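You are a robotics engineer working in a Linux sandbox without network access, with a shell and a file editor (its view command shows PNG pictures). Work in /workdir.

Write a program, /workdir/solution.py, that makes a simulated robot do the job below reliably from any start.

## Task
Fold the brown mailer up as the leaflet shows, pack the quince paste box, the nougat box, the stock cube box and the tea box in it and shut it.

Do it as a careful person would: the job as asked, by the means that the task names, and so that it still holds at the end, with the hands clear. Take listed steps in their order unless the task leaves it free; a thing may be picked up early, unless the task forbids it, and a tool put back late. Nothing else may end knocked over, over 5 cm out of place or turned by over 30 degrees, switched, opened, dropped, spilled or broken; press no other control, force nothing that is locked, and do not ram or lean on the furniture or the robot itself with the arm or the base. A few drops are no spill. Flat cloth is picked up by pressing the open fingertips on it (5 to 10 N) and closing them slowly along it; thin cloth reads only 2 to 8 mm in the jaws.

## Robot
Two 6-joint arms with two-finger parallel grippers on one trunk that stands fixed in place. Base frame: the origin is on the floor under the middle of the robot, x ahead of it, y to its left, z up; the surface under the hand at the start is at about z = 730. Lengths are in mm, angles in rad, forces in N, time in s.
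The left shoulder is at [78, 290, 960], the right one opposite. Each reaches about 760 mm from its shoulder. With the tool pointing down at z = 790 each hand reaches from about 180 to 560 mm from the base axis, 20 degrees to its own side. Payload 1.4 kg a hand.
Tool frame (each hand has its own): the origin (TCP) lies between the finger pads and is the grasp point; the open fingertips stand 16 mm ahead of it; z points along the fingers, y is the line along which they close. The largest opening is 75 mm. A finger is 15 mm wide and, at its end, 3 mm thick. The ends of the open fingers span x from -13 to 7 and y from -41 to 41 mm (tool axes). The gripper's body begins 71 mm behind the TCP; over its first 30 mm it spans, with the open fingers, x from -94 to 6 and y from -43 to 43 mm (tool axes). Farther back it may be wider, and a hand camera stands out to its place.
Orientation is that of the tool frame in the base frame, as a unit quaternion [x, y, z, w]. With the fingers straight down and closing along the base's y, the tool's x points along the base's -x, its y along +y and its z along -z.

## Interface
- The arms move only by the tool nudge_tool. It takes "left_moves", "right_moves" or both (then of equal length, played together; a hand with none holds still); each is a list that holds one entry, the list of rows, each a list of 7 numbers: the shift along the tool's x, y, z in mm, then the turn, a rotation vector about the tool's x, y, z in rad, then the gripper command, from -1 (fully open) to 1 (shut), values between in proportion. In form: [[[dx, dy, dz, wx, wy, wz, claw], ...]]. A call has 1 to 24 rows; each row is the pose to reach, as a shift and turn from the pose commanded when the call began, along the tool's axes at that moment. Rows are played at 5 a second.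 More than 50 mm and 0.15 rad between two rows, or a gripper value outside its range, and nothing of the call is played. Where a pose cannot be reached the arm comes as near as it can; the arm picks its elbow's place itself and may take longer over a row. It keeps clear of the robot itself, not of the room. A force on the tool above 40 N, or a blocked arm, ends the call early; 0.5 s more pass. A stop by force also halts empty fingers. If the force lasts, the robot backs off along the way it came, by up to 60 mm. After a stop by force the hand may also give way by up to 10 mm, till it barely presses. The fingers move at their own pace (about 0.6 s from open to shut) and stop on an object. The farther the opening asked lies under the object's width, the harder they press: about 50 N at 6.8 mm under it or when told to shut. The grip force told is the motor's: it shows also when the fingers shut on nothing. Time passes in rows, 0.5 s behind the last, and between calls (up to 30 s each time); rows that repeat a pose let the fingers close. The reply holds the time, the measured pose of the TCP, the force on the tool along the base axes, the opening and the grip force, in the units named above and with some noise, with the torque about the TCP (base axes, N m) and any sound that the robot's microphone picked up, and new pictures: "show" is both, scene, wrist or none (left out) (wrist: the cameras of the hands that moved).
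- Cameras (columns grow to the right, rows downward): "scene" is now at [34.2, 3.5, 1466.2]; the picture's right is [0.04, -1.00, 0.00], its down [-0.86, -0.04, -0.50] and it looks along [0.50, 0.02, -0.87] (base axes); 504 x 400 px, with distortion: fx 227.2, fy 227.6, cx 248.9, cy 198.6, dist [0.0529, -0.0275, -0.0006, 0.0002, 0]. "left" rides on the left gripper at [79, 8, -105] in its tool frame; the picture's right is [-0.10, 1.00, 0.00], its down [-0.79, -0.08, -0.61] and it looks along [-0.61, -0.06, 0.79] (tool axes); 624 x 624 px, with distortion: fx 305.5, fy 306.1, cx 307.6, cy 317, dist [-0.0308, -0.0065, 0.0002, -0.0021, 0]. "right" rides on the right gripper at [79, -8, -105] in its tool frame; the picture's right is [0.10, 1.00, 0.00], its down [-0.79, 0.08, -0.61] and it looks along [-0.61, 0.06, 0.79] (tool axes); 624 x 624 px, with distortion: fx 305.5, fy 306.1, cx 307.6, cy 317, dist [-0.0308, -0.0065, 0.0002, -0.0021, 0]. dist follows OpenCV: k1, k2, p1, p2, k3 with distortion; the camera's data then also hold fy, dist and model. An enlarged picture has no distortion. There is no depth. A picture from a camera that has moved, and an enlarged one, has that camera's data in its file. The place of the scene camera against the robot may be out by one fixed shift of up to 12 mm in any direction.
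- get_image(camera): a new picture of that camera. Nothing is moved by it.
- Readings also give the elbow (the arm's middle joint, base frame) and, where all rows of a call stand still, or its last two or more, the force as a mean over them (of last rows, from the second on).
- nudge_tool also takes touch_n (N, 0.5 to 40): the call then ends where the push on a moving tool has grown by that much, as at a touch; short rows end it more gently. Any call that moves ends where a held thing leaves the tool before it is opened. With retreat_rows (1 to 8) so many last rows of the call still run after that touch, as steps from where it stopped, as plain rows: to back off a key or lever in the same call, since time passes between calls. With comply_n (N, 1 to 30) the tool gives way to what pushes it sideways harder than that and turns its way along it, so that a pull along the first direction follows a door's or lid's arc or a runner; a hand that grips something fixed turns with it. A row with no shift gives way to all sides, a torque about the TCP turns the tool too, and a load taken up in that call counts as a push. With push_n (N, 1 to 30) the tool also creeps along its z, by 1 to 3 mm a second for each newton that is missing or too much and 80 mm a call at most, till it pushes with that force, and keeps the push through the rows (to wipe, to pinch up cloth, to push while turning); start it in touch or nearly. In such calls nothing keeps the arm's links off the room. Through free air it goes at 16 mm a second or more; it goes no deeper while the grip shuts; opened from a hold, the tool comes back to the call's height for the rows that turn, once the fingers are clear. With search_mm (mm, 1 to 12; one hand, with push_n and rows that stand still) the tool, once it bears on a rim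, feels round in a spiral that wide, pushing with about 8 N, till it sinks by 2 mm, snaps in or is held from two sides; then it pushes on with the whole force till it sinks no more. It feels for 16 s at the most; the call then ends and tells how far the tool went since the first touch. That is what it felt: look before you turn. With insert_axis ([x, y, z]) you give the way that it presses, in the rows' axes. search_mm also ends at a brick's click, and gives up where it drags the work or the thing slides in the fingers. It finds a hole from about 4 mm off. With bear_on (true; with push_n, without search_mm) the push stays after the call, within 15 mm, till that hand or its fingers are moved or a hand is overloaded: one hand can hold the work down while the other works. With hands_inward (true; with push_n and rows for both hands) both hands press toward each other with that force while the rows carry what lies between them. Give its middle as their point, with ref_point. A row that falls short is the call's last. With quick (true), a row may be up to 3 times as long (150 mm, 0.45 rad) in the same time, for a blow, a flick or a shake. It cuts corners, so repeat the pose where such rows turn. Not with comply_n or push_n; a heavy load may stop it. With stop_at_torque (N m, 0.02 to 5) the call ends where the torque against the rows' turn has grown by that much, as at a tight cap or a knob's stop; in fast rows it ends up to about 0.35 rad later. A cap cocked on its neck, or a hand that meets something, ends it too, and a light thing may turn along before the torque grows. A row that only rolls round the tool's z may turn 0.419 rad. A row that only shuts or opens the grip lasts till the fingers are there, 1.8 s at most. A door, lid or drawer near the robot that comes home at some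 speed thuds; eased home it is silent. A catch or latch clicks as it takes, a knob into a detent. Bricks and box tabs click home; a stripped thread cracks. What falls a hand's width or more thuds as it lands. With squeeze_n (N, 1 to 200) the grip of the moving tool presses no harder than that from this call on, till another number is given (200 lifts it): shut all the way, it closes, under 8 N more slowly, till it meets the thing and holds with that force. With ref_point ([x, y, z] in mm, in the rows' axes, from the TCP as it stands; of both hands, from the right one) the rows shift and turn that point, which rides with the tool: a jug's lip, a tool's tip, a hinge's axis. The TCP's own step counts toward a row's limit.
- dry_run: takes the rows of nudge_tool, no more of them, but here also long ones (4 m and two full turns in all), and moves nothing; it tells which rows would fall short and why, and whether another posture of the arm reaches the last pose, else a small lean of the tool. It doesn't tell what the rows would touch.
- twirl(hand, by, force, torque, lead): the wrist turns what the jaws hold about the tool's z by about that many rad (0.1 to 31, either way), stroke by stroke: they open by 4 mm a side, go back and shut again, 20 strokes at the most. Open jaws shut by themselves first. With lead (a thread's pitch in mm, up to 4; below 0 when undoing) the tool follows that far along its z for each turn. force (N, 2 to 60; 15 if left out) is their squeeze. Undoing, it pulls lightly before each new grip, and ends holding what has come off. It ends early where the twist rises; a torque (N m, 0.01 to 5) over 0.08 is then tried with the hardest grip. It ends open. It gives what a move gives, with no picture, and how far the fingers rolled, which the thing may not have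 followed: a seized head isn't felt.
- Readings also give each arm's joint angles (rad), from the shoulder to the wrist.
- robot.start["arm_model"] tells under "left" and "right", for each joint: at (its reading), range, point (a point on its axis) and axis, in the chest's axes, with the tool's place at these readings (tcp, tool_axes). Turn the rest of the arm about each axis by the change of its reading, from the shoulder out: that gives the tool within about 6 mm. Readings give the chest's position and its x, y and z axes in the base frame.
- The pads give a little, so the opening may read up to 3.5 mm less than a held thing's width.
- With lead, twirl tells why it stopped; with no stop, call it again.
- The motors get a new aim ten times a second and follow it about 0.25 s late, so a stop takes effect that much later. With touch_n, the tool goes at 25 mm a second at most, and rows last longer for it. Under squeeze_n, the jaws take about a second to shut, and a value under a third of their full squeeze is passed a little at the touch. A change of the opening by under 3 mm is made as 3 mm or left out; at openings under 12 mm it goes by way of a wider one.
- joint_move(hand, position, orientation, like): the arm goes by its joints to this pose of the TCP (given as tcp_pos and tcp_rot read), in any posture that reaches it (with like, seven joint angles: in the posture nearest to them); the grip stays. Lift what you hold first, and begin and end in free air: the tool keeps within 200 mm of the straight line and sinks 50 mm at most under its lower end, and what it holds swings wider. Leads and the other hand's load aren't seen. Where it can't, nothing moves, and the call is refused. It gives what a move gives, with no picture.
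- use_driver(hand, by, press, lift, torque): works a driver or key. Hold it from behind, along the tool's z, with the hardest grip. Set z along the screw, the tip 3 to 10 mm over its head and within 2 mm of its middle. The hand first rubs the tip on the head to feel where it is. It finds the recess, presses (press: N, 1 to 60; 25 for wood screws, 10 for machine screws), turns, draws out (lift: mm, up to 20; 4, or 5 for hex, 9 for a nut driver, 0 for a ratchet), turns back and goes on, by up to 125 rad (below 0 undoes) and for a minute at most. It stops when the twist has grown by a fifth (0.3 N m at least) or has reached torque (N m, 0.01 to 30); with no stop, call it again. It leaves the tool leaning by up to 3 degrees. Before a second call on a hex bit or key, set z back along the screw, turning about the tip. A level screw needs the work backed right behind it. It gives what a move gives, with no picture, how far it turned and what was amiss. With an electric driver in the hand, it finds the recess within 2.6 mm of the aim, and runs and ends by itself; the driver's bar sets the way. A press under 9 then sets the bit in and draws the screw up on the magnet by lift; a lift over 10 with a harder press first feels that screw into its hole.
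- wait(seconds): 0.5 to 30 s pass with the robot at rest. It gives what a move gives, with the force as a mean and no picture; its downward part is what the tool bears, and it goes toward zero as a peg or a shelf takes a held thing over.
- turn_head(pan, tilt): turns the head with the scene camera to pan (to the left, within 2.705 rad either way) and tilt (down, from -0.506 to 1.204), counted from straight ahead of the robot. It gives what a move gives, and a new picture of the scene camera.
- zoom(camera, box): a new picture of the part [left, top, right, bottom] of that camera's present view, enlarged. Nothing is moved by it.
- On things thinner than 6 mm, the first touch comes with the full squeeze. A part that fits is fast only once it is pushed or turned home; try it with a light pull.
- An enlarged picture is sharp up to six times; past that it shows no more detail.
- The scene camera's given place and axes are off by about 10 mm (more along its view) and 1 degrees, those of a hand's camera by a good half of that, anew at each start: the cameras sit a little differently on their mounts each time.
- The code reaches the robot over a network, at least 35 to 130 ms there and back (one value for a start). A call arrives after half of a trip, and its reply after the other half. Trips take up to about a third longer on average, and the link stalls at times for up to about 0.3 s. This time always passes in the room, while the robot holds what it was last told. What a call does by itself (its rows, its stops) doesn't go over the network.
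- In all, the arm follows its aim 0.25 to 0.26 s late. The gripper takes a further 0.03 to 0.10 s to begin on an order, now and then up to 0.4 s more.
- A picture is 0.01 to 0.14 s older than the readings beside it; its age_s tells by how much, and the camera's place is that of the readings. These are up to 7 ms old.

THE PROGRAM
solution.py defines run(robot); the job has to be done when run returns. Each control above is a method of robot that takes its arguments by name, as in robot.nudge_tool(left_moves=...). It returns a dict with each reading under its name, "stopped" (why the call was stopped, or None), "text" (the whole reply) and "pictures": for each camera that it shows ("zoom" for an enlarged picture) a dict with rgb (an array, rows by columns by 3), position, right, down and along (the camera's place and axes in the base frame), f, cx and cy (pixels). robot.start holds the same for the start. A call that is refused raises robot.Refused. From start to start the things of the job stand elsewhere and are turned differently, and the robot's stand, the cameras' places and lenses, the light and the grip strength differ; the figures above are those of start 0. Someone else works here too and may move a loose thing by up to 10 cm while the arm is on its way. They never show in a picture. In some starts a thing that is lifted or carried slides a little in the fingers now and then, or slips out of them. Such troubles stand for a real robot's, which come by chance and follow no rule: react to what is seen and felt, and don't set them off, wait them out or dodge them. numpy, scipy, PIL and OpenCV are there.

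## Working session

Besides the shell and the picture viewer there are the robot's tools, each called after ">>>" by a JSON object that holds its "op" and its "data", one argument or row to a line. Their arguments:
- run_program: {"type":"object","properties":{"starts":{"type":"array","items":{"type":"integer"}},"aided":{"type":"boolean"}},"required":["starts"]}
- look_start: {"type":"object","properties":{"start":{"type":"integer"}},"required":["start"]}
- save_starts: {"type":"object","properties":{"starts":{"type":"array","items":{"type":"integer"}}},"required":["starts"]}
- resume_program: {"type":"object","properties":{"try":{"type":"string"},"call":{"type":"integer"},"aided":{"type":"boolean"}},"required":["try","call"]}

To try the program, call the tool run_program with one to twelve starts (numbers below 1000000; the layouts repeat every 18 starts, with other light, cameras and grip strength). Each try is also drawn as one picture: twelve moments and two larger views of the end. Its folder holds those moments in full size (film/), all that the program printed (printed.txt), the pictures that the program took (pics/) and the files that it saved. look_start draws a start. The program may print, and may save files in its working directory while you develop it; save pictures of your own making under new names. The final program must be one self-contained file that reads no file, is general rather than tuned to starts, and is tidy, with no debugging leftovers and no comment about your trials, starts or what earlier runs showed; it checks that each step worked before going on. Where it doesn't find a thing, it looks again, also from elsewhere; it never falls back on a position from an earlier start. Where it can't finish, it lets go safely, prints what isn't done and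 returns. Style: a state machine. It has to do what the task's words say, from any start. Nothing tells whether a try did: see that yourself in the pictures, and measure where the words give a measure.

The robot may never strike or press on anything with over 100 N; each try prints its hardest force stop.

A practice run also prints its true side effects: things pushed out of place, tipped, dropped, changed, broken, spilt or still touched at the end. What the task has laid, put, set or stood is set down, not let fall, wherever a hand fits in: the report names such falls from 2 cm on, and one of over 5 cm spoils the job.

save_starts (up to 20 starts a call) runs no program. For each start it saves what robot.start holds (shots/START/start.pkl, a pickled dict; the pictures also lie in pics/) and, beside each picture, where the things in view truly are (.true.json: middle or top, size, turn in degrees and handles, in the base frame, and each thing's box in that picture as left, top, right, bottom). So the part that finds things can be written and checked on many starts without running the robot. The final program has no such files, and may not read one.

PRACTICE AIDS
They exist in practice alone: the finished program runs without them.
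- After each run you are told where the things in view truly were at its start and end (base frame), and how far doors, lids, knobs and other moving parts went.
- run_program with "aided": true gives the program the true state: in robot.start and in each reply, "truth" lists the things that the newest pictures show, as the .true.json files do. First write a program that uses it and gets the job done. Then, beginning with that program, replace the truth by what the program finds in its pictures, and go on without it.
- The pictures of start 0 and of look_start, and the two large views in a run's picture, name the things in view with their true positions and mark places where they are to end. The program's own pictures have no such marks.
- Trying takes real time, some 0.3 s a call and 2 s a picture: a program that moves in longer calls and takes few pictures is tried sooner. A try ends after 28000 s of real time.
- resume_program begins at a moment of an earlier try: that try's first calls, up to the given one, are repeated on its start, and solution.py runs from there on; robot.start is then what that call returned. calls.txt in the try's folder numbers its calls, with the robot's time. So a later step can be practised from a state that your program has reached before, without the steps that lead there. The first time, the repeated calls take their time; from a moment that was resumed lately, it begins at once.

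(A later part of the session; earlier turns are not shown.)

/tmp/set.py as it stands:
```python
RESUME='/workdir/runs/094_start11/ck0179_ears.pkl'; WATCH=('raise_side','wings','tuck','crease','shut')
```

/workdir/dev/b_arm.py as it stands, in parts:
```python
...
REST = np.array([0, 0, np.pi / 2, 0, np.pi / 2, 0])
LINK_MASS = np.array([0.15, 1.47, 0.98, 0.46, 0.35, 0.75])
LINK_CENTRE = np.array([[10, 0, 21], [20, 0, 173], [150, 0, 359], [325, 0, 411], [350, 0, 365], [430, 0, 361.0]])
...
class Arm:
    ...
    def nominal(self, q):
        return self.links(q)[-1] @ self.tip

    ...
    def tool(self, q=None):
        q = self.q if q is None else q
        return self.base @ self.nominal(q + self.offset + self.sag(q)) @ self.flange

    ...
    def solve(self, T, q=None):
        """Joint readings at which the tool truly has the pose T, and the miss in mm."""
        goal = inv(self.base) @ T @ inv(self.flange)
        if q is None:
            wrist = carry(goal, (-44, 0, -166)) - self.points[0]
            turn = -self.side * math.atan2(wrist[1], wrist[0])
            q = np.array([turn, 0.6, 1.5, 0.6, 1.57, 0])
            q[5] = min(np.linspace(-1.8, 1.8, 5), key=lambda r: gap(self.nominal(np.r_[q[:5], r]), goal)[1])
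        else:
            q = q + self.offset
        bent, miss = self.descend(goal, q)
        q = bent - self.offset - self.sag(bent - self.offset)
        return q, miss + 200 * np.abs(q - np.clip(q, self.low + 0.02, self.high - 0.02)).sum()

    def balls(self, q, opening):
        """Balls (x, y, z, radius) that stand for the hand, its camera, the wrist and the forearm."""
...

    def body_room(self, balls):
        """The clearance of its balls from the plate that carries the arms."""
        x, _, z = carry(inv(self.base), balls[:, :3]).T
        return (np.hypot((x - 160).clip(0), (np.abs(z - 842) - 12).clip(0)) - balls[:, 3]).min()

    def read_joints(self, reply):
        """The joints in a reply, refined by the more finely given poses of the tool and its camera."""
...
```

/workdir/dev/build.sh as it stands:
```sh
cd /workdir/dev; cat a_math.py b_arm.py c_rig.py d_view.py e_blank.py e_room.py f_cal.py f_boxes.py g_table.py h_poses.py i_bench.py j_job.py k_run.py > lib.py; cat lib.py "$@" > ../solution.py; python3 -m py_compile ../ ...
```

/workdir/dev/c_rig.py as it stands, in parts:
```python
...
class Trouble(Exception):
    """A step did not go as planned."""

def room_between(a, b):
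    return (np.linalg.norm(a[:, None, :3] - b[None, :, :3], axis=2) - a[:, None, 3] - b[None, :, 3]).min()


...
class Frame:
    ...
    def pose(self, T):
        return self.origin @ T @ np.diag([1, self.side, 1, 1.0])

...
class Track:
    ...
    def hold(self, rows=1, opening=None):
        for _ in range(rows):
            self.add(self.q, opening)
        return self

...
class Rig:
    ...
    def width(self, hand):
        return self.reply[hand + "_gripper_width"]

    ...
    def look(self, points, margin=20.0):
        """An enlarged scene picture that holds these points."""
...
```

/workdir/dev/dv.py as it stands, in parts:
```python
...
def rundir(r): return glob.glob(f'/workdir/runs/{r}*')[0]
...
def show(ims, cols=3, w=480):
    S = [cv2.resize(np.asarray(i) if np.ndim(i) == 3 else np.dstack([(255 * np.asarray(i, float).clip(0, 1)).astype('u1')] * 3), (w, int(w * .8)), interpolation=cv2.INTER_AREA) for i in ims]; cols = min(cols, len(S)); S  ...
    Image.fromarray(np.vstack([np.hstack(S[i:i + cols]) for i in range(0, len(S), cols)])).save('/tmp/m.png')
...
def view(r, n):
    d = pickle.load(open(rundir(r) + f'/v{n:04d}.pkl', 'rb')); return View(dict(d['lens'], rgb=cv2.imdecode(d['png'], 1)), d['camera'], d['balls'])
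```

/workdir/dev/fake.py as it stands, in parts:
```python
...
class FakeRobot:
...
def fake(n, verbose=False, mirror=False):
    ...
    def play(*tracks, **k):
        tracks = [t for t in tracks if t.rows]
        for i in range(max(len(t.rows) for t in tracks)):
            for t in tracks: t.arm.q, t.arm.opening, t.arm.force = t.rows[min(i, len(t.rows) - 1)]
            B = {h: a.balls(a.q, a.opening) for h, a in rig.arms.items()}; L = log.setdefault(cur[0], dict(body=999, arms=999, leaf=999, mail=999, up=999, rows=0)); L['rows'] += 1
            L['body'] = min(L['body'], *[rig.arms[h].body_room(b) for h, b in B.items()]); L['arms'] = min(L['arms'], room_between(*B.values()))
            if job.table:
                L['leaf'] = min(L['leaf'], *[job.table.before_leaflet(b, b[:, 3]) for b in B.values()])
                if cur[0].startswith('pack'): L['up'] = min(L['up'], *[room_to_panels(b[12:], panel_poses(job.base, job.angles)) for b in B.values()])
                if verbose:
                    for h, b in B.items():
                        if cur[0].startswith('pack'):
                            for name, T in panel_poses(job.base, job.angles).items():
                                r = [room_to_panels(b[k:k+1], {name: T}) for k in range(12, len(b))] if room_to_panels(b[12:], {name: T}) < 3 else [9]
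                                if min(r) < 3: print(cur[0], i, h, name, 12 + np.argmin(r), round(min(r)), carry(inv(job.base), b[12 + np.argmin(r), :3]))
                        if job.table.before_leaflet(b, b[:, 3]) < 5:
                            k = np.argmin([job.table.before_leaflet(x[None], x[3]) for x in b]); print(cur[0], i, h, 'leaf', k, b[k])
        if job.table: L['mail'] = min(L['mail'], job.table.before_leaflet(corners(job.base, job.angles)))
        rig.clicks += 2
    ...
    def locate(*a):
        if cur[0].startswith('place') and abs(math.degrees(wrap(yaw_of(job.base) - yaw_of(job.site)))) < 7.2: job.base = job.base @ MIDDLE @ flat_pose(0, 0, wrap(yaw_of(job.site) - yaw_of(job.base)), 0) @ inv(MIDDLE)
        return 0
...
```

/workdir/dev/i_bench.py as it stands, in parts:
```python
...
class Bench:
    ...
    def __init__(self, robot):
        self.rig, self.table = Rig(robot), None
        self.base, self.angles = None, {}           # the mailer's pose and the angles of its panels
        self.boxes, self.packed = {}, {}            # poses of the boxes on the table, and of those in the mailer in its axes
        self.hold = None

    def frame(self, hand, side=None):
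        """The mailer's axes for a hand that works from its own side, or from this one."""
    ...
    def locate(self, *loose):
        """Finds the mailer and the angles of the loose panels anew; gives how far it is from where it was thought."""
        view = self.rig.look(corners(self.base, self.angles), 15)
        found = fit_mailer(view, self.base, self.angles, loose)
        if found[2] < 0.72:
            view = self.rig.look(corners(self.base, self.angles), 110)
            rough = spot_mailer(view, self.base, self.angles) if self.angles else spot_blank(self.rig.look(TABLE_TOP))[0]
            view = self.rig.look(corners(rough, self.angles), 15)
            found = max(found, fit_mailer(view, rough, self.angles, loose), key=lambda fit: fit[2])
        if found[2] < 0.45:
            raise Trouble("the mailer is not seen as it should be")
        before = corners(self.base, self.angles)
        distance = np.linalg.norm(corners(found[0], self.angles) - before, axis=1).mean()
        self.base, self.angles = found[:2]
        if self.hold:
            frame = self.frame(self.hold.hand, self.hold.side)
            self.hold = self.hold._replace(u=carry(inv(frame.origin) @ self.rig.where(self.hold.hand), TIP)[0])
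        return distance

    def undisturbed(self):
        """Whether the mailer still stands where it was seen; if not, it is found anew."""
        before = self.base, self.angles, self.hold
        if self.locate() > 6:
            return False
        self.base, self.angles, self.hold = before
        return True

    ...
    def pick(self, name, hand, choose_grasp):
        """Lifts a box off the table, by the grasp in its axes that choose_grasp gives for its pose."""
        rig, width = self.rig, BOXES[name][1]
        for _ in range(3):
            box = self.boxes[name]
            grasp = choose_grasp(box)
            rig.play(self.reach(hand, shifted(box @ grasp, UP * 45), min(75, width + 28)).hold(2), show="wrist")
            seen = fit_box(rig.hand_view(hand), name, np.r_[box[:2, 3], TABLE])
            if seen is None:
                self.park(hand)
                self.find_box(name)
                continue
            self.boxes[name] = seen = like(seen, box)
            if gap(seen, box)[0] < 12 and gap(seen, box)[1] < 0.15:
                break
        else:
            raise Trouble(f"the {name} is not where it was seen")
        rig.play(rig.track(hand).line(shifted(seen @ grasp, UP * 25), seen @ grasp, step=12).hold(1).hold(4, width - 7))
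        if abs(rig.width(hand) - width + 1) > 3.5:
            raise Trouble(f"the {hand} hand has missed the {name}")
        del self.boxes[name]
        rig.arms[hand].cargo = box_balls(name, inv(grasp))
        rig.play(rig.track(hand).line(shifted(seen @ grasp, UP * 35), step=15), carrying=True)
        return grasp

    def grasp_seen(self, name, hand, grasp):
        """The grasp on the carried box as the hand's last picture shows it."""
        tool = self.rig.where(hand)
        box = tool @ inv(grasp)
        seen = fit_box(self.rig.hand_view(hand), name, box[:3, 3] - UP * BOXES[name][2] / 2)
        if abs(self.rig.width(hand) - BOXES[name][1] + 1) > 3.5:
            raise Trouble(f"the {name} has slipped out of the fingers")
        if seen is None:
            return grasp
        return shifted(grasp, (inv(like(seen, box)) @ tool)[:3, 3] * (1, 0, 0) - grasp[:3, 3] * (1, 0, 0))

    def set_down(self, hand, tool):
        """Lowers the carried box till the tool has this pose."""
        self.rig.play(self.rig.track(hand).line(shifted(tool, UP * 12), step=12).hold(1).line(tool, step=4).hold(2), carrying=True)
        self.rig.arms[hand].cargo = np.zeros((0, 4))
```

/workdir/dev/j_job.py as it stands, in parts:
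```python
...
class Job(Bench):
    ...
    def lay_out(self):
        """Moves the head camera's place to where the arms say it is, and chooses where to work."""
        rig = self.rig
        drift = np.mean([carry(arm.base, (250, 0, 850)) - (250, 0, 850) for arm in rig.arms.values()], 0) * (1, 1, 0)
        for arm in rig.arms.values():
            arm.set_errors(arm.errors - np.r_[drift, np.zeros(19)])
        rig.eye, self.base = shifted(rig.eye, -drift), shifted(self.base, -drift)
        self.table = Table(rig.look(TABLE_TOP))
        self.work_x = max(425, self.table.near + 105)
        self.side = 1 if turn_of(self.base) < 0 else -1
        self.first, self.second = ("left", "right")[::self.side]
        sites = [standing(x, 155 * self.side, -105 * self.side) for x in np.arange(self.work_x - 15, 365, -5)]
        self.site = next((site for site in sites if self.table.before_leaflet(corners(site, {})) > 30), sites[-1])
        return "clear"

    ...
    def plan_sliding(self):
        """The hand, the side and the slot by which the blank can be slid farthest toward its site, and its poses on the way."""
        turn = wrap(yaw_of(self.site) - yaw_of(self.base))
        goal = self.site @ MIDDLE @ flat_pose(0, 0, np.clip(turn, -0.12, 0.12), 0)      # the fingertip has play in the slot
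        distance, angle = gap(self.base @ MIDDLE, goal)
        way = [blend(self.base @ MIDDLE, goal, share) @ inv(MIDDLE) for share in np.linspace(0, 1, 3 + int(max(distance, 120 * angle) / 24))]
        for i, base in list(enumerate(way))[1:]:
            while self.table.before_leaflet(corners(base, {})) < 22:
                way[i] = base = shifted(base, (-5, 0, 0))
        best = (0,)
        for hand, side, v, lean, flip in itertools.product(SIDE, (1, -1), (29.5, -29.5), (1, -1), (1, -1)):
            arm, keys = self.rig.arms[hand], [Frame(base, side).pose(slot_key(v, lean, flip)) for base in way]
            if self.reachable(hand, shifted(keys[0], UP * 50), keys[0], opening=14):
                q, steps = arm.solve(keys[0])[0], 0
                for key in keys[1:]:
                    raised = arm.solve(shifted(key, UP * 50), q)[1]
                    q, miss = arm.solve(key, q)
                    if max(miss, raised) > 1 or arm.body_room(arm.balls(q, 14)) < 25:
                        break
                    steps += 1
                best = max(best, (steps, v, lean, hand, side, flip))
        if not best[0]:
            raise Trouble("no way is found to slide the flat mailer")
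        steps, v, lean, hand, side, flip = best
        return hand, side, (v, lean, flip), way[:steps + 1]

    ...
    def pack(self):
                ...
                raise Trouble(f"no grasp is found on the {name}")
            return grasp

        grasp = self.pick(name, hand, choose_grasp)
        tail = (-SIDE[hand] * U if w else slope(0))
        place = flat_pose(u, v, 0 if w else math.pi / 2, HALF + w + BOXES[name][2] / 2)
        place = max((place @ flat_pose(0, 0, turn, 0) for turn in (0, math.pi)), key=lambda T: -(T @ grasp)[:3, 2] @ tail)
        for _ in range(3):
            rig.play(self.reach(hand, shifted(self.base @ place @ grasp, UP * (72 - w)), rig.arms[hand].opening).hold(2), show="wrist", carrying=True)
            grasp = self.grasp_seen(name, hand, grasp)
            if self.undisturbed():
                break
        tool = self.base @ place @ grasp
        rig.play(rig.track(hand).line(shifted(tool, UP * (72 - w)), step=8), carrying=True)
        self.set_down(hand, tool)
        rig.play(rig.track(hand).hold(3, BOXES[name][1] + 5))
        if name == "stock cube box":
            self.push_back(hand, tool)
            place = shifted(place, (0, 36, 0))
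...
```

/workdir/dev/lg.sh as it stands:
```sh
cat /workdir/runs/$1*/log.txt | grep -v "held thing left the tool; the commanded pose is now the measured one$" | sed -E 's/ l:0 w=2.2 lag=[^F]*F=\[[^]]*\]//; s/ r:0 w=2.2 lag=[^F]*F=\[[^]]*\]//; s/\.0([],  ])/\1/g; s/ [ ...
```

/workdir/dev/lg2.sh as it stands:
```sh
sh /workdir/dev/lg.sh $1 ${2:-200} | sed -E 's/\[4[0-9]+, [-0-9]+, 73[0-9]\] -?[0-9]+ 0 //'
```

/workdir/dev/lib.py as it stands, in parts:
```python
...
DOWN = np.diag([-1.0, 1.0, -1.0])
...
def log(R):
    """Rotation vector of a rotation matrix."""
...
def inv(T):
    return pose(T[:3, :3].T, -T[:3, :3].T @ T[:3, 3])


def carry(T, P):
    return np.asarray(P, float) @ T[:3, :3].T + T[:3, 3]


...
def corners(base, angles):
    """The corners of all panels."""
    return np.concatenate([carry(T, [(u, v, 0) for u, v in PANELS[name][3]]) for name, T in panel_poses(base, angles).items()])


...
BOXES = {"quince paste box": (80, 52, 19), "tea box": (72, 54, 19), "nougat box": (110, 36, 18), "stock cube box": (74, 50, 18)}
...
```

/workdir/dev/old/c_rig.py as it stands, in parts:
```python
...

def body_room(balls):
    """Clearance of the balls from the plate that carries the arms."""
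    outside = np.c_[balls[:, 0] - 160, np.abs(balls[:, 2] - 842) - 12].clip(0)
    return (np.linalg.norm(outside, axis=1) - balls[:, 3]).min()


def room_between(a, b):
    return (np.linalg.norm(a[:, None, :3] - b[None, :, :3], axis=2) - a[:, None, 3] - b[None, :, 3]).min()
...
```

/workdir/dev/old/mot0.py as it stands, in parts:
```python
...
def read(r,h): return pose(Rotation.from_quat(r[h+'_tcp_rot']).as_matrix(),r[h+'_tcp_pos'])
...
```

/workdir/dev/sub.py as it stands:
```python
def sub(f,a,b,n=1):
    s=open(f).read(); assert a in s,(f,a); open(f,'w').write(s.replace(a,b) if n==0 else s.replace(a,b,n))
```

View /tmp/m.png

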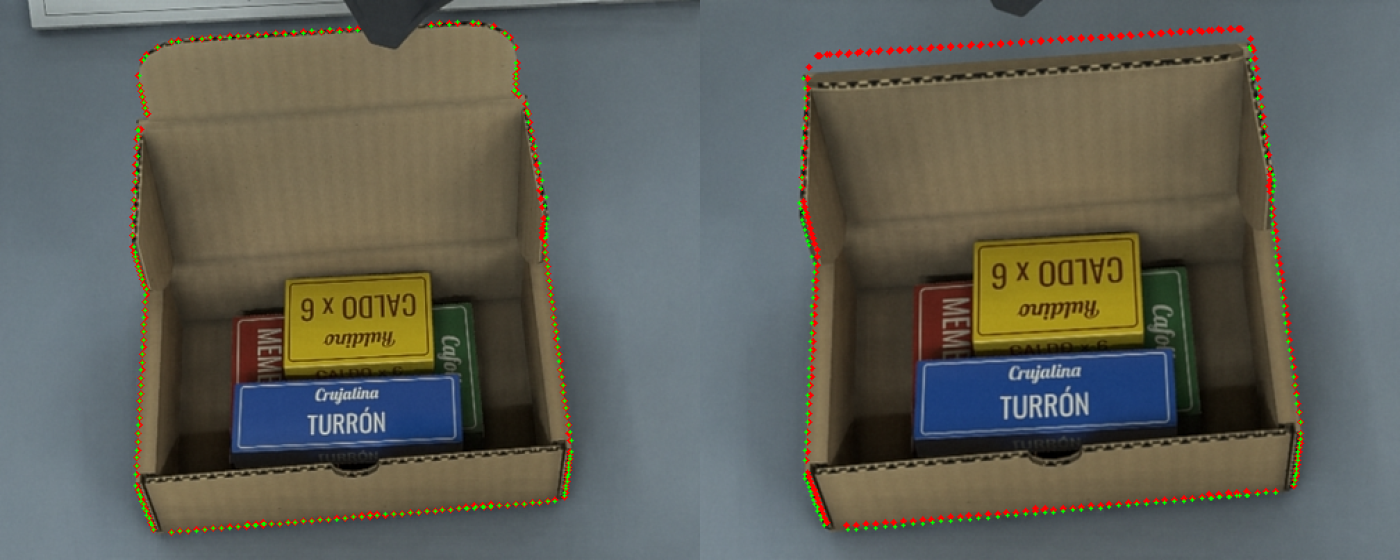

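```bash
cd /workdir/dev; python3 - <<'E'
from sub import sub
sub('b_arm.py','''    def body_room(self, balls):
        """The clearance of its balls from the plate that carries the arms."""
        x, _, z = carry(inv(self.base), balls[:, :3]).T
        return (np.hypot((x - 160).clip(0), (np.abs(z - 842) - 12).clip(0)) - balls[:, 3]).min()

''','''    def drift(self):
        """How far the wrist lies from where it is read, in a working posture."""
        q = self.solve(pose(DOWN, (380, 100 * self.side, 800)))[0]
        return carry(self.tool(q), WRIST) - carry(self.nominal(q), WRIST)

''')
sub('b_arm.py','carry(goal, (-44, 0, -166))','carry(goal, WRIST)')
sub('b_arm.py','LINK_MASS =','WRIST = (-44, 0, -166)                              # in the tool\'s axes\nLINK_MASS =')
sub('c_rig.py','def room_between(a, b):','''def body_room(balls):
    """Clearance of the balls from the plate that carries the arms."""
    outside = np.c_[balls[:, 0] - 160, np.abs(balls[:, 2] - 842) - 12].clip(0)
    return (np.linalg.norm(outside, axis=1) - balls[:, 3]).min()


def room_between(a, b):''')
sub('i_bench.py','arm.body_room(','body_room(',0); sub('j_job.py','arm.body_room(','body_room(',0); sub('fake.py','rig.arms[h].body_room(b)','body_room(b)')
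sub('j_job.py','[carry(arm.base, (250, 0, 850)) - (250, 0, 850) for arm in rig.arms.values()]','[arm.drift() for arm in rig.arms.values()]')
sub('i_bench.py','''        self.hold = None

''','''        self.loose, self.hold = (), None            # the panels whose angles may change by themselves

''')
sub('i_bench.py','''        view = self.rig.look(corners(self.base, self.angles), 15)
        found =''','''        view, self.loose = self.rig.look(corners(self.base, self.angles), 15), loose
        found =''')
sub('i_bench.py','if self.locate() > 6:','if self.locate(*self.loose) > 6:')
s=open('i_bench.py').read(); a=s.index('    def grasp_seen('); b=s.index('    def set_down(')
s=s[:a]+'''    def check_grip(self, hand, name):
        if abs(self.rig.width(hand) - BOXES[name][1] + 1) > 3.5:
            raise Trouble(f"the {name} is not between the fingers")

'''+s[b:]; open('i_bench.py','w').write(s)
sub('i_bench.py','''        if abs(rig.width(hand) - width + 1) > 3.5:
            raise Trouble(f"the {hand} hand has missed the {name}")
''','''        self.check_grip(hand, name)
''')
sub('j_job.py','''.hold(2), show="wrist", carrying=True)
            grasp = self.grasp_seen(name, hand, grasp)
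''','''.hold(1), carrying=True)
            self.check_grip(hand, name)
''')
E
cat > sm.py <<'E'
"""one line per run: states reached, troubles, final angles"""
import sys,glob,re
for r in sys.argv[1:]:
    for d in sorted(glob.glob(f'/workdir/runs/{r}*')):
        L=open(d+'/log.txt').read().split('\n')
        st=[l.split()[1]+':'+l.split()[3] for l in L if l.startswith('== ')]
        cnt={}
        for s in st: cnt.setdefault(s.split(':')[0],[]).append(s.split(':')[1])
        print(d.split('/')[-1],' '.join(k+':'+','.join(v) for k,v in cnt.items() if k not in('survey','lay_out')))
        for l in L:
            if l.startswith('!!') or 'FAIL' in l or ' END' in l or 'thud' in l or ('stopped' in l and 'held thing' not in l) or 'out of reach' in l: print('    ',l[:210])
E
echo "WATCH=()" > /tmp/set.py; sh build.sh z_dev.py /tmp/set.py
```

```text
(no output)
```

>>> {"op": "run_program", "data": {
  "starts": [0,1,4,9],
  "aided": true
}}

```text
start 0: the program ran to its end; ended at 699 s after 329 calls; force stops 0; side effects: none; picture: runs/097_start0/film.png
truly, at the start (base frame, mm): brown mailer middle [421.0, 82.0, 731.0], turned -114.0 degrees; quince paste box middle [622.0, 264.0, 739.0], turned 128.0 degrees; brown mailer inside top [425.0, 80.0, 733.0], turned -114.0 degrees; nougat box middle [327.0, -226.0, 739.0], turned -121.0 degrees; stock cube box middle [480.0, 388.0, 739.0], turned 26.0 degrees; tea box middle [563.0, -261.0, 739.0], turned 83.0 degrees; brown mailer right inner wall middle [344.0, -92.0, 731.0], turned to 0.0 degrees (shut 90.0, open 0.0); brown mailer right wall top middle [357.0, -64.0, 731.0], turned to 0.0 degrees (shut 90.0, open 0.0); brown mailer right outer wall middle [370.0, -35.0, 731.0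], turned to -0.0 degrees (shut 90.0, open 0.0); brown mailer right front ear middle [296.0, 6.0, 731.0], turned to -0.0 degrees (shut 90.0, open 0.0); brown mailer front wall middle [343.0, 116.0, 731.0], turned to 0.0 degrees (shut 90.0, open 0.0); brown mailer right back ear middle [449.0, -62.0, 731.0], turned to 0.0 degrees (shut 90.0, open 0.0); brown mailer left front ear middle [393.0, 225.0, 731.0], turned to -0.0 degrees (shut 90.0, open 0.0); brown mailer right lid wing middle [532.0, -86.0, 731.0], turned to 0.0 degrees (shut 90.0, open 0.0); brown mailer left outer wall middle [472.0, 198.0, 731.0], turned to -0.0 degrees (shut 90.0, open 0.0); brown mailer back wall middle [499.0, 47.0, 731.0], turned to -0.0 degrees (shut 90.0, open 0.0)
truly, at the end (base frame, mm): brown mailer middle [414.0, 3.0, 731.0], turned -92.0 degrees; stock cube box middle [442.0, -5.0, 761.0], turned -91.0 degrees; brown mailer right wall top middle [410.0, -92.0, 788.0], turned to 91.8 degrees (shut 90.0, open 0.0); brown mailer left wall top middle [418.0, 98.0, 788.0], turned to 93.4 degrees (shut 90.0, open 0.0); brown mailer right outer wall middle [410.0, -95.0, 760.0], turned to 89.5 degrees (shut 90.0, open 0.0); brown mailer right inner wall middle [410.0, -88.0, 760.0], turned to 87.4 degrees (shut 90.0, open 0.0); brown mailer left outer wall middle [418.0, 102.0, 760.0], turned to 89.5 degrees (shut 90.0, open 0.0); brown mailer right lid wing middle [410.0, -84.0, 766.0], turned to 88.9 degrees (shut 90.0, open 0.0)
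truly, parts that move: brown mailer right inner wall turns from 90 (shut) to 0 (open) degrees: 0 at the start, -0.1 to 111.4 on the way, 87.4 at the end; brown mailer right wall top turns from 90 (shut) to 0 (open) degrees: 0 at the start, -0.1 to 98.1 on the way, 91.8 at the end; brown mailer right outer wall turns from 90 (shut) to 0 (open) degrees: -0 at the start, -1.9 to 90.5 on the way, 89.5 at the end; brown mailer right front ear turns from 90 (shut) to 0 (open) degrees: -0 at the start, -0 to 93.8 on the way, 89.5 at the end; brown mailer front wall turns from 90 (shut) to 0 (open) degrees: 0 at the start, -2.7 to 120.6 on the way, 89.5 at the end; brown mailer right back ear turns from 90 (shut) to 0 (open) degrees: 0 at the start, -95.8 to 155.4 on the way, 89.5 at the end; brown mailer left front ear turns from 90 (shut) to 0 (open) degrees: -0 at the start, -0 to 93.5 on the way, 89.5 at the end; brown mailer right lid wing turns from 90 (shut) to 0 (open) degrees: 0 at the start, -1.3 to 126.1 on the way, 88.9 at the end

start 1: the program ran to its end; ended at 137 s after 73 calls; force stops 0; side effects: none; picture: runs/097_start1/film.png
truly, at the start (base frame, mm): brown mailer middle [349.0, -27.0, 731.0], turned -55.0 degrees; quince paste box middle [424.0, 272.0, 739.0], turned -38.0 degrees; brown mailer inside top [353.0, -24.0, 733.0], turned -55.0 degrees; nougat box middle [302.0, -346.0, 739.0], turned -103.0 degrees; stock cube box middle [314.0, 303.0, 739.0], turned 126.0 degrees; tea box middle [489.0, -282.0, 739.0], turned 179.0 degrees; brown mailer left outer wall middle [276.0, 77.0, 731.0], turned to -0.0 degrees (shut 90.0, open 0.0); brown mailer left back ear middle [348.0, 119.0, 731.0], turned to 0.0 degrees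 (shut 90.0, open 0.0); brown mailer left wall top middle [257.0, 103.0, 731.0], turned to 0.0 degrees (shut 90.0, open 0.0); brown mailer left inner wall middle [239.0, 128.0, 731.0], turned to 0.0 degrees (shut 90.0, open 0.0); brown mailer back wall middle [419.0, 23.0, 731.0], turned to -0.0 degrees (shut 90.0, open 0.0); brown mailer left front ear middle [212.0, 22.0, 731.0], turned to -0.0 degrees (shut 90.0, open 0.0); brown mailer left lid wing middle [425.0, 159.0, 731.0], turned to 0.0 degrees (shut 90.0, open 0.0); brown mailer front wall middle [280.0, -76.0, 731.0], turned to 0.0 degrees (shut 90.0, open 0.0); brown mailer lid middle [487.0, 71.0, 731.0], turned to -0.0 degrees (shut 90.0, open 0.0); brown mailer right front ear middle [351.0, -173.0, 731.0], turned to -0.0 degrees (shut 90.0, open 0.0)
truly, at the end (base frame, mm): brown mailer middle [349.0, -27.0, 731.0], turned -55.0 degrees; quince paste box middle [348.0, 438.0, 739.0], turned 0.0 degrees; brown mailer inside top [353.0, -24.0, 733.0], turned -55.0 degrees; nougat box middle [302.0, -346.0, 739.0], turned -103.0 degrees; stock cube box middle [314.0, 303.0, 739.0], turned 126.0 degrees; tea box middle [379.0, -436.0, 739.0], turned 180.0 degrees; brown mailer right front ear middle [351.0, -173.0, 731.0], turned to -0.0 degrees (shut 90.0, open 0.0); brown mailer right inner wall middle [460.0, -182.0, 731.0], turned to 0.0 degrees (shut 90.0, open 0.0); brown mailer left lid wing middle [425.0, 159.0, 731.0], turned to 0.0 degrees (shut 90.0, open 0.0); brown mailer left inner wall middle [239.0, 128.0, 731.0], turned to 0.0 degrees (shut 90.0, open 0.0); brown mailer right wall top middle [441.0, -156.0, 731.0], turned to 0.0 degrees (shut 90.0, open 0.0); brown mailer left back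 ear middle [348.0, 119.0, 731.0], turned to 0.0 degrees (shut 90.0, open 0.0); brown mailer right outer wall middle [423.0, -130.0, 731.0], turned to -0.0 degrees (shut 90.0, open 0.0); brown mailer left wall top middle [257.0, 103.0, 731.0], turned to 0.0 degrees (shut 90.0, open 0.0)
truly, parts that move: brown mailer left outer wall turns from 90 (shut) to 0 (open) degrees: -0 at the start, -0 to -0 on the way, -0 at the end; brown mailer left back ear turns from 90 (shut) to 0 (open) degrees: 0 at the start, 0 to 0 on the way, 0 at the end; brown mailer left wall top turns from 90 (shut) to 0 (open) degrees: 0 at the start, 0 to 0 on the way, 0 at the end; brown mailer left inner wall turns from 90 (shut) to 0 (open) degrees: 0 at the start, 0 to 0 on the way, 0 at the end; brown mailer back wall turns from 90 (shut) to 0 (open) degrees: -0 at the start, -0 to -0 on the way, -0 at the end; brown mailer left front ear turns from 90 (shut) to 0 (open) degrees: -0 at the start, -0 to -0 on the way, -0 at the end; brown mailer left lid wing turns from 90 (shut) to 0 (open) degrees: 0 at the start, 0 to 0 on the way, 0 at the end; brown mailer front wall turns from 90 (shut) to 0 (open) degrees: 0 at the start, 0 to 0 on the way, 0 at the end
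!! 71 clear the nougat box is not found clear:1462,find_box:1204
Not done: clear: the nougat box is not found

start 4: the program ran to its end; ended at 357 s after 176 calls; force stops 0; side effects: ob box front is still touched; picture: runs/097_start4/film.png
truly, at the start (base frame, mm): brown mailer middle [420.0, -18.0, 731.0], turned 135.0 degrees; quince paste box middle [510.0, 369.0, 739.0], turned 177.0 degrees; brown mailer inside top [417.0, -21.0, 733.0], turned 135.0 degrees; nougat box middle [421.0, -336.0, 739.0], turned 80.0 degrees; stock cube box middle [382.0, 404.0, 739.0], turned 110.0 degrees; tea box middle [584.0, -266.0, 739.0], turned -46.0 degrees; brown mailer right front ear middle [394.0, 126.0, 731.0], turned to -0.0 degrees (shut 90.0, open 0.0); brown mailer right wall top middle [307.0, 95.0, 731.0], turned to 0.0 degrees (shut 90.0, open 0.0); brown mailer right inner wall middle [285.0, 117.0, 731.0], turned to 0.0 degrees (shut 90.0, open 0.0); brown mailer right outer wall middle [330.0, 72.0, 731.0], turned to -0.0 degrees (shut 90.0, open 0.0); brown mailer front wall middle [480.0, 42.0, 731.0], turned to 0.0 degrees (shut 90.0, open 0.0); brown mailer lid middle [300.0, -137.0, 731.0], turned to -0.0 degrees (shut 90.0, open 0.0); brown mailer tuck flap middle [244.0, -193.0, 731.0], turned to -0.0 degrees (shut 90.0, open 0.0); brown mailer right back ear middle [276.0, 8.0, 731.0], turned to 0.0 degrees (shut 90.0, open 0.0); brown mailer back wall middle [359.0, -78.0, 731.0], turned to -0.0 degrees (shut 90.0, open 0.0); brown mailer left lid wing middle [376.0, -214.0, 731.0], turned to 0.0 degrees (shut 90.0, open 0.0)
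truly, at the end (base frame, mm): brown mailer middle [423.0, -12.0, 732.0], turned -93.0 degrees; quince paste box middle [495.0, 433.0, 739.0], turned -179.0 degrees; brown mailer inside top [427.0, -12.0, 733.0], turned -93.0 degrees; nougat box middle [345.0, -437.0, 739.0], turned -1.0 degrees; stock cube box middle [348.0, 434.0, 739.0], turned 0.0 degrees; brown mailer left inner wall middle [429.0, 94.0, 791.0], turned to 65.8 degrees (shut 90.0, open 0.0); brown mailer right front ear middle [358.0, -128.0, 759.0], turned to 0.0 degrees (shut 90.0, open 0.0); brown mailer front wall middle [365.0, -8.0, 760.0], turned to 86.1 degrees (shut 90.0, open 0.0); brown mailer left wall top middle [431.0, 121.0, 780.0], turned to 46.4 degrees (shut 90.0, open 0.0); brown mailer left front ear middle [395.0, 87.0, 760.0], turned to 85.2 degrees (shut 90.0, open 0.0); brown mailer left outer wall middle [430.0, 104.0, 754.0], turned to 51.8 degrees (shut 90.0, open 0.0); brown mailer left back ear middle [464.0, 82.0, 762.0], turned to 87.6 degrees (shut 90.0, open 0.0); brown mailer left lid wing middle [502.0, 92.0, 843.0], turned to -1.2 degrees (shut 90.0, open 0.0); brown mailer right outer wall middle [416.0, -138.0, 732.0], turned to 0.5 degrees (shut 90.0, open 0.0); brown mailer right wall top middle [414.0, -170.0, 732.0], turned to -0.3 degrees (shut 90.0, open 0.0); brown mailer lid middle [495.0, -16.0, 843.0], turned to -0.6 degrees (shut 90.0, open 0.0)
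truly, parts that move: brown mailer right front ear turns from 90 (shut) to 0 (open) degrees: -0 at the start, -0 to -0 on the way, 0 at the end; brown mailer right wall top turns from 90 (shut) to 0 (open) degrees: 0 at the start, -1.3 to 0 on the way, -0.3 at the end; brown mailer right inner wall turns from 90 (shut) to 0 (open) degrees: 0 at the start, -0.4 to 0 on the way, -0.4 at the end; brown mailer right outer wall turns from 90 (shut) to 0 (open) degrees: -0 at the start, -5.6 to 3.9 on the way, 0.5 at the end; brown mailer front wall turns from 90 (shut) to 0 (open) degrees: 0 at the start, -3.9 to 121.3 on the way, 86.1 at the end; brown mailer lid turns from 90 (shut) to 0 (open) degrees: -0 at the start, -1 to 4.7 on the way, -0.6 at the end; brown mailer tuck flap turns from 90 (shut) to 0 (open) degrees: -0 at the start, -0 to -0 on the way, -0 at the end; brown mailer right back ear turns from 90 (shut) to 0 (open) degrees: 0 at the start, -75.4 to 1.5 on the way, -55.8 at the end
!! 174 lock_side the left side wall has not clicked lock_side:1699
Not done: lock_side: the left side wall has not clicked

start 9: the program ran to its end; ended at 129 s after 76 calls; force stops 3, the hardest at 40 N; side effects: none; picture: runs/097_start9/film.png
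truly, at the start (base frame, mm): brown mailer middle [422.0, -60.0, 731.0], turned 111.0 degrees; quince paste box middle [368.0, 378.0, 739.0], turned -107.0 degrees; brown mailer inside top [419.0, -62.0, 733.0], turned 111.0 degrees; nougat box middle [358.0, -353.0, 739.0], turned 50.0 degrees; stock cube box middle [237.0, 290.0, 739.0], turned 176.0 degrees; tea box middle [539.0, -371.0, 739.0], turned 19.0 degrees; brown mailer right inner wall middle [355.0, 117.0, 731.0], turned to 0.0 degrees (shut 90.0, open 0.0); brown mailer right wall top middle [366.0, 88.0, 731.0], turned to 0.0 degrees (shut 90.0, open 0.0); brown mailer right outer wall middle [377.0, 58.0, 731.0], turned to -0.0 degrees (shut 90.0, open 0.0); brown mailer right front ear middle [458.0, 81.0, 731.0], turned to -0.0 degrees (shut 90.0, open 0.0); brown mailer right back ear middle [302.0, 22.0, 731.0], turned to 0.0 degrees (shut 90.0, open 0.0); brown mailer right lid wing middle [226.0, -20.0, 731.0], turned to 0.0 degrees (shut 90.0, open 0.0); brown mailer front wall middle [502.0, -30.0, 731.0], turned to 0.0 degrees (shut 90.0, open 0.0); brown mailer back wall middle [343.0, -91.0, 731.0], turned to -0.0 degrees (shut 90.0, open 0.0); brown mailer lid middle [265.0, -120.0, 731.0], turned to -0.0 degrees (shut 90.0, open 0.0); brown mailer left lid wing middle [302.0, -221.0, 731.0], turned to 0.0 degrees (shut 90.0, open 0.0)
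truly, at the end (base frame, mm): brown mailer middle [422.0, -60.0, 731.0], turned 111.0 degrees; quince paste box middle [359.0, 434.0, 739.0], turned 180.0 degrees; brown mailer inside top [419.0, -62.0, 733.0], turned 111.0 degrees; nougat box middle [526.0, -432.0, 739.0], turned 0.0 degrees; stock cube box middle [237.0, 290.0, 739.0], turned 176.0 degrees; tea box middle [414.0, -440.0, 739.0], turned 0.0 degrees; brown mailer left inner wall middle [490.0, -238.0, 731.0], turned to 0.0 degrees (shut 90.0, open 0.0); brown mailer left wall top middle [479.0, -209.0, 731.0], turned to 0.0 degrees (shut 90.0, open 0.0); brown mailer left outer wall middle [468.0, -179.0, 731.0], turned to -0.0 degrees (shut 90.0, open 0.0); brown mailer left back ear middle [387.0, -202.0, 731.0], turned to 0.0 degrees (shut 90.0, open 0.0); brown mailer left front ear middle [543.0, -143.0, 731.0], turned to -0.0 degrees (shut 90.0, open 0.0); brown mailer left lid wing middle [302.0, -221.0, 731.0], turned to 0.0 degrees (shut 90.0, open 0.0); brown mailer back wall middle [343.0, -91.0, 731.0], turned to -0.0 degrees (shut 90.0, open 0.0); brown mailer front wall middle [502.0, -30.0, 731.0], turned to 0.0 degrees (shut 90.0, open 0.0); brown mailer lid middle [265.0, -120.0, 731.0], turned to -0.0 degrees (shut 90.0, open 0.0); leaflet middle [757.0, -78.0, 863.0], turned -87.0 degrees
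truly, parts that move: brown mailer right inner wall turns from 90 (shut) to 0 (open) degrees: 0 at the start, 0 to 0 on the way, 0 at the end; brown mailer right wall top turns from 90 (shut) to 0 (open) degrees: 0 at the start, 0 to 0 on the way, 0 at the end; brown mailer right outer wall turns from 90 (shut) to 0 (open) degrees: -0 at the start, -0 to -0 on the way, -0 at the end; brown mailer right front ear turns from 90 (shut) to 0 (open) degrees: -0 at the start, -0 to -0 on the way, -0 at the end; brown mailer right back ear turns from 90 (shut) to 0 (open) degrees: 0 at the start, 0 to 0 on the way, 0 at the end; brown mailer right lid wing turns from 90 (shut) to 0 (open) degrees: 0 at the start, 0 to 0 on the way, 0 at the end; brown mailer front wall turns from 90 (shut) to 0 (open) degrees: 0 at the start, 0 to 0 on the way, 0 at the end; brown mailer back wall turns from 90 (shut) to 0 (open) degrees: -0 at the start, -0 to -0 on the way, -0 at the end
!! 74 clear a move was cut short: stopped in row 2 (right hand): the force on the tool passed its limit at 40 N (the readi clear:1481,fine:1967,play:389
Not done: clear: a move was cut short: stopped in row 2 (right hand): the force on the tool passed its limit at 40 N (the readings are from after the stop); the commanded pose is now the measured one
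```

```bash
cd /workdir/dev; python3 sm.py 097; echo; sh lg2.sh 097_start1 150 | tail -14; echo; sh lg2.sh 097_start9 190 | tail -22; echo;  sh lg2.sh 097_start4 170 | awk '/== raise_side/{n++} n>=1' | head -24
```

```text
097_start0 calibrate:4,15 clear:26,41,56,71,86 place:94,101 lift:102 walls:111 prop:120 ears:130,173 raise_side:147,187 roll_side:154,194 lock_side:167,206 pack:213,228,243,258,282 wings:282,297,311 tuck:311 crease:316 shut:323
     [329] END [414.0, 3.0, 731.0] -92.0 0 Lfe=90 Louter=90 Ltop=93 Rfe=90 Rinner=87 Router=90 Rtop=92 Rwing=89
097_start1 calibrate:4,15 clear:27,42,57
     !! clear Trouble('the nougat box is not found') clear:1462,find_box:1204
     [72] FAIL [349.0, -27.0, 731.0] -55.0 0 
     [73] END [349.0, -27.0, 731.0] -55.0 0 
097_start4 calibrate:4,15 clear:28,43,58,73,88 place:96,103 lift:104 walls:113 prop:122 ears:132 raise_side:147 roll_side:154 lock_side:168
     !! lock_side Trouble('the left side wall has not clicked') lock_side:1699
     [175] FAIL [423.0, -12.0, 732.0] -93.0 0 front=86 Lbe=88 Lfe=85 Linner=66 Louter=52 Ltop=46
     [176] END [423.0, -12.0, 732.0] -93.0 0 front=86 Lbe=88 Lfe=85 Linner=66 Louter=52 Ltop=46
097_start9 calibrate:4,15 clear:28,43,58
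        <72> stopped in row 5 (right hand): the force on the tool passed its limit at 40 N (the readings are from after the stop); the commanded pose is now the measured one
        <73> stopped in row 5 (right hand): the force on the tool passed its limit at 40 N (the readings are from after the stop); the commanded pose is now the measured one
        <74> stopped in row 2 (right hand): the force on the tool passed its limit at 40 N (the readings are from after the stop); the commanded pose is now the measured one
     !! clear Trouble('a move was cut short: stopped in row 2 (right hand): the force on the tool passed its limit at 40 N (the readings are from after the stop); the commanded pose is now the measured one') clear:1
     [75] FAIL [422.0, -60.0, 731.0] 111.0 0 
     [76] END [422.0, -60.0, 731.0] 111.0 0 

[63]   fit_box nougat box None | true [302, -346, 739] -103 0
[64]   find_box l:10 w=74.5 lag=[1 0 0] F=[1 1 1]
[65]   park l:8 w=74.5 lag=[-1  1 -3] F=[ 1 -5 -1]
[66]   find_box r:10 w=74.8 lag=[-1 -1 -1] F=[0 0 0]
[67]   park r:8 w=74.8 lag=[ 0 -2 -2] F=[-1  0  0]
[68]   find_box l:7 w=74.5 lag=[0 2 0] F=[-1  2  0]
[69]   park l:5 w=74.5 lag=[ 1 -1  0] F=[ 0 -4 -1]
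[70]   find_box r:7 w=74.8 lag=[-1  0  0] F=[2 0 0]
[70]   fit_box nougat box None | true [302, -346, 739] -103 0
[71]   park r:5 w=74.8 lag=[-1 -1  0] F=[-2 -1 -1]
!! clear Trouble('the nougat box is not found') clear:1462,find_box:1204
[72] FAIL [349, -27, 731] -55 0 
[73] END [349, -27, 731] -55 0 
time 136.1

[55]   clear r:5 w=51.7 lag=[-2  1 -2] F=[-2 -4 -1]
[56]   set_down r:9 w=51.7 lag=[0 3 0] F=[0 0 1]
[57]   clear r:5 w=74.6 lag=[ 1  3 -2] F=[ 0  0 -2]
[58]   park r:6 w=74.6 lag=[0 3 0] F=[0 0 0]
== clear call 58 t=112 cpu=7
[60]   fit_box quince paste box (array([350.7, 436. , 739.5]), -0.3) | true [359, 434, 739] 180 0
[62]   fit_box tea box (array([ 409.5, -436. ,  739.5]), -179.8) | true [414, -440, 739] 0 0
[64]   fit_box nougat box (array([ 353.6, -349.2,  739. ]), 50.0) | true [358, -353, 739] 50 0
[66]   fit_box stock cube box (array([229.8, 292.3, 739. ]), -3.0) | true [237, 290, 739] 176 0
[67]   pick r:10 w=63.6 lag=[ 1  2 -2] F=[-1 -2  0]
[67]   fit_box nougat box (array([ 353.8, -348.1,  739. ]), 50.3) | true [358, -353, 739] 50 0
[68]   pick r:10 w=35.4 lag=[ 2  1 -1] F=[-1  1  2]
[69]   pick r:3 w=35.4 lag=[ 2  1 -1] F=[ 0  0 -3]
[70]   clear r:9 w=35.4 lag=[-1 -3  1] F=[ 3  3 -1]
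[71]   set_down r:9 w=35.4 lag=[5 5 5] F=[4 6 2]
   <72> stopped in row 5 (right hand): the force on the tool passed its limit at 40 N (the readings are from after the stop); the commanded pose is now the measured one
   <73> stopped in row 5 (right hand): the force on the tool passed its limit at 40 N (the readings are from after the stop); the commanded pose is now the measured one
   <74> stopped in row 2 (right hand): the force on the tool passed its limit at 40 N (the readings are from after the stop); the commanded pose is now the measured one
!! clear Trouble('a move was cut short: stopped in row 2 (right hand): the force on the tool passed its limit at 40 N (the readings are from after the stop); the commanded pose is now the me
[75] FAIL 
[76] END 
time 129.1

== raise_side call 147 t=302 cpu=12
[148]   raise_side l:9 w=0 lag=[-2  0  0] F=[0 0 1] r:5 w=2.1 lag=[ 2 -1 -3] F=[ 1  0 -1]
[149]   raise_side l:6 w=0 lag=[-3 -2 -3] F=[-1  1 -1]
[150]   raise_side l:4 w=0 lag=[-3  0 -5] F=[-2  2 -2] r:9 w=2.1 lag=[ 4 -5 -5] F=[ 1  1 12]
[151]   locate [425.4  -7.1] turn -1.8 d=8 share=0.80 left outer=17 left inner=5 back=73 lid=2 | true [421, -8, 734] -92 2 back=74 front=84 Lbe=88 Lfe=85 Linner=7 Louter=
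[152]   raise_side l:15 w=0 lag=[ 0 -2 -1] F=[-2 -1  0] r:0 w=2.1 lag=[ 4 -5 -5] F=[ 0  1 13]
[153]   raise_side l:0 w=0 lag=[ 0 -2 -1] F=[-2  0  0] r:2 w=2.1 lag=[ 1 -2 -5] F=[ 0  0 11]
[154]   locate [425.6  -8.7] turn -2 d=1.7 share=0.90 back=79 lid=1 | true [421, -8, 732] -92 1 front=87 Lbe=90 Lfe=90 Linner=3 Louter=90 Ltop=6
== roll_side call 154 t=314 cpu=12
[155]   roll_side l:24 w=27.8 lag=[ -3 -12 -12] F=[-2 -2  3] r:0 w=2.1 lag=[ 1 -3 -5] F=[ 1 -1 11]
[156]   roll_side l:4 w=23.9 lag=[-1 -9 -1] F=[-2 -4  1] r:0 w=2.1 lag=[ 1 -3 -5] F=[ 0 -1 11]
[157]   roll_side l:3 w=22.4 lag=[ 2 -6  4] F=[-2 -4  4] r:0 w=2.1 lag=[ 1 -2 -5] F=[-1  0 12]
[159]   roll_side l:3 w=19 lag=[ 1 -2  2] F=[ 0 -1  2] r:0 w=2.1 lag=[ 3 -2 -4] F=[-1  0 11]
[160]   roll_side l:3 w=15.3 lag=[ 1 -1  2] F=[0 1 3] r:0 w=2.1 lag=[ 3 -2 -5] F=[-1  1 11]
[162]   roll_side l:3 w=12.2 lag=[ 1 -1  1] F=[1 1 3] r:0 w=2.1 lag=[ 2 -2 -5] F=[-3  2 11]
[163]   roll_side l:3 w=11.4 lag=[2 0 1] F=[0 0 1] r:0 w=2.1 lag=[ 2 -2 -5] F=[ 0  2 11]
[164]   roll_side l:3 w=10.1 lag=[5 0 2] F=[-2 -1  2] r:0 w=2.1 lag=[ 2 -2 -4] F=[ 0  2 12]
[165]   roll_side l:4 w=9.9 lag=[ 3 -1  0] F=[-3 -3 24] r:0 w=2.1 lag=[ 2 -2 -5] F=[ 0  2 11]
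[166]   roll_side l:6 w=11.2 lag=[  5  -2 -11] F=[ 0 -1  7] r:0 w=2.1 lag=[ 2 -2 -5] F=[-1  2  9]
[167]   roll_side l:6 w=11.2 lag=[  5  -2 -11] F=[-2 -2  6] r:0 w=2.1 lag=[ 2 -2 -5] F=[-1  2 11]
[168]   roll_side l:8 w=30.2 lag=[-1  1  0] F=[ 1  2 -1] r:0 w=2.1 lag=[ 2 -2 -5] F=[-1  1 12]
== lock_side call 168 t=339 cpu=12
[169]   lock_side l:4 w=0 lag=[-1 -1  2] F=[-1 -2  0] r:0 w=2.1 lag=[ 2 -2 -5] F=[-1  2 12]
[170]   lock_side l:18 w=0 lag=[-1  1 -6] F=[-1  0 -1] r:0 w=2.1 lag=[ 2 -2 -5] F=[ 0  1 13]
```

```bash
cd /workdir/dev; ls ../runs/097_start1/k* ../runs/097_start9/k* | tail -22 | tr '\n' ' '; ls ../runs/097_start9/film; cat > s.py <<'E'
from dv import *
ims=[view('097_start1',62).rgb, view('097_start1',63).rgb, view('097_start1',70).rgb]
ims+= [np.array(Image.open(f).convert('RGB')) for f in sorted(glob.glob(rundir('097_start9')+'/film/*'))[-4:-1]]
show(ims,3,500)
E
python3 s.py; grep -n "72\b" ../runs/097_start9/calls.txt | head -3 | cut -c1-300
```

```text
../runs/097_start1/k0015_calibrate.jpg ../runs/097_start1/k0026_calibrate.jpg ../runs/097_start1/k0036_clear.jpg ../runs/097_start1/k0051_clear.jpg ../runs/097_start1/k0063_clear.jpg ../runs/097_start1/k0070_clear.jpg ../runs/097_start1/k0072_clear.jpg ../runs/097_start1/k0073_end.jpg ../runs/097_start9/k0015_calibrate.jpg ../runs/097_start9/k0027_calibrate.jpg ../runs/097_start9/k0037_clear.jpg ../runs/097_start9/k0052_clear.jpg ../runs/097_start9/k0067_clear.jpg ../runs/097_start9/k0075_clear.jpg ../runs/097_start9/k0076_end.jpg 00_0s.png
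01_16s.png
02_21s.png
03_34s.png
04_49s.png
05_65s.png
06_73s.png
07_83s.png
08_96s.png
09_110s.png
10_118s.png
11_129s.png
24:24 72.5 s nudge_tool
72:72 126.1 s nudge_tool
```

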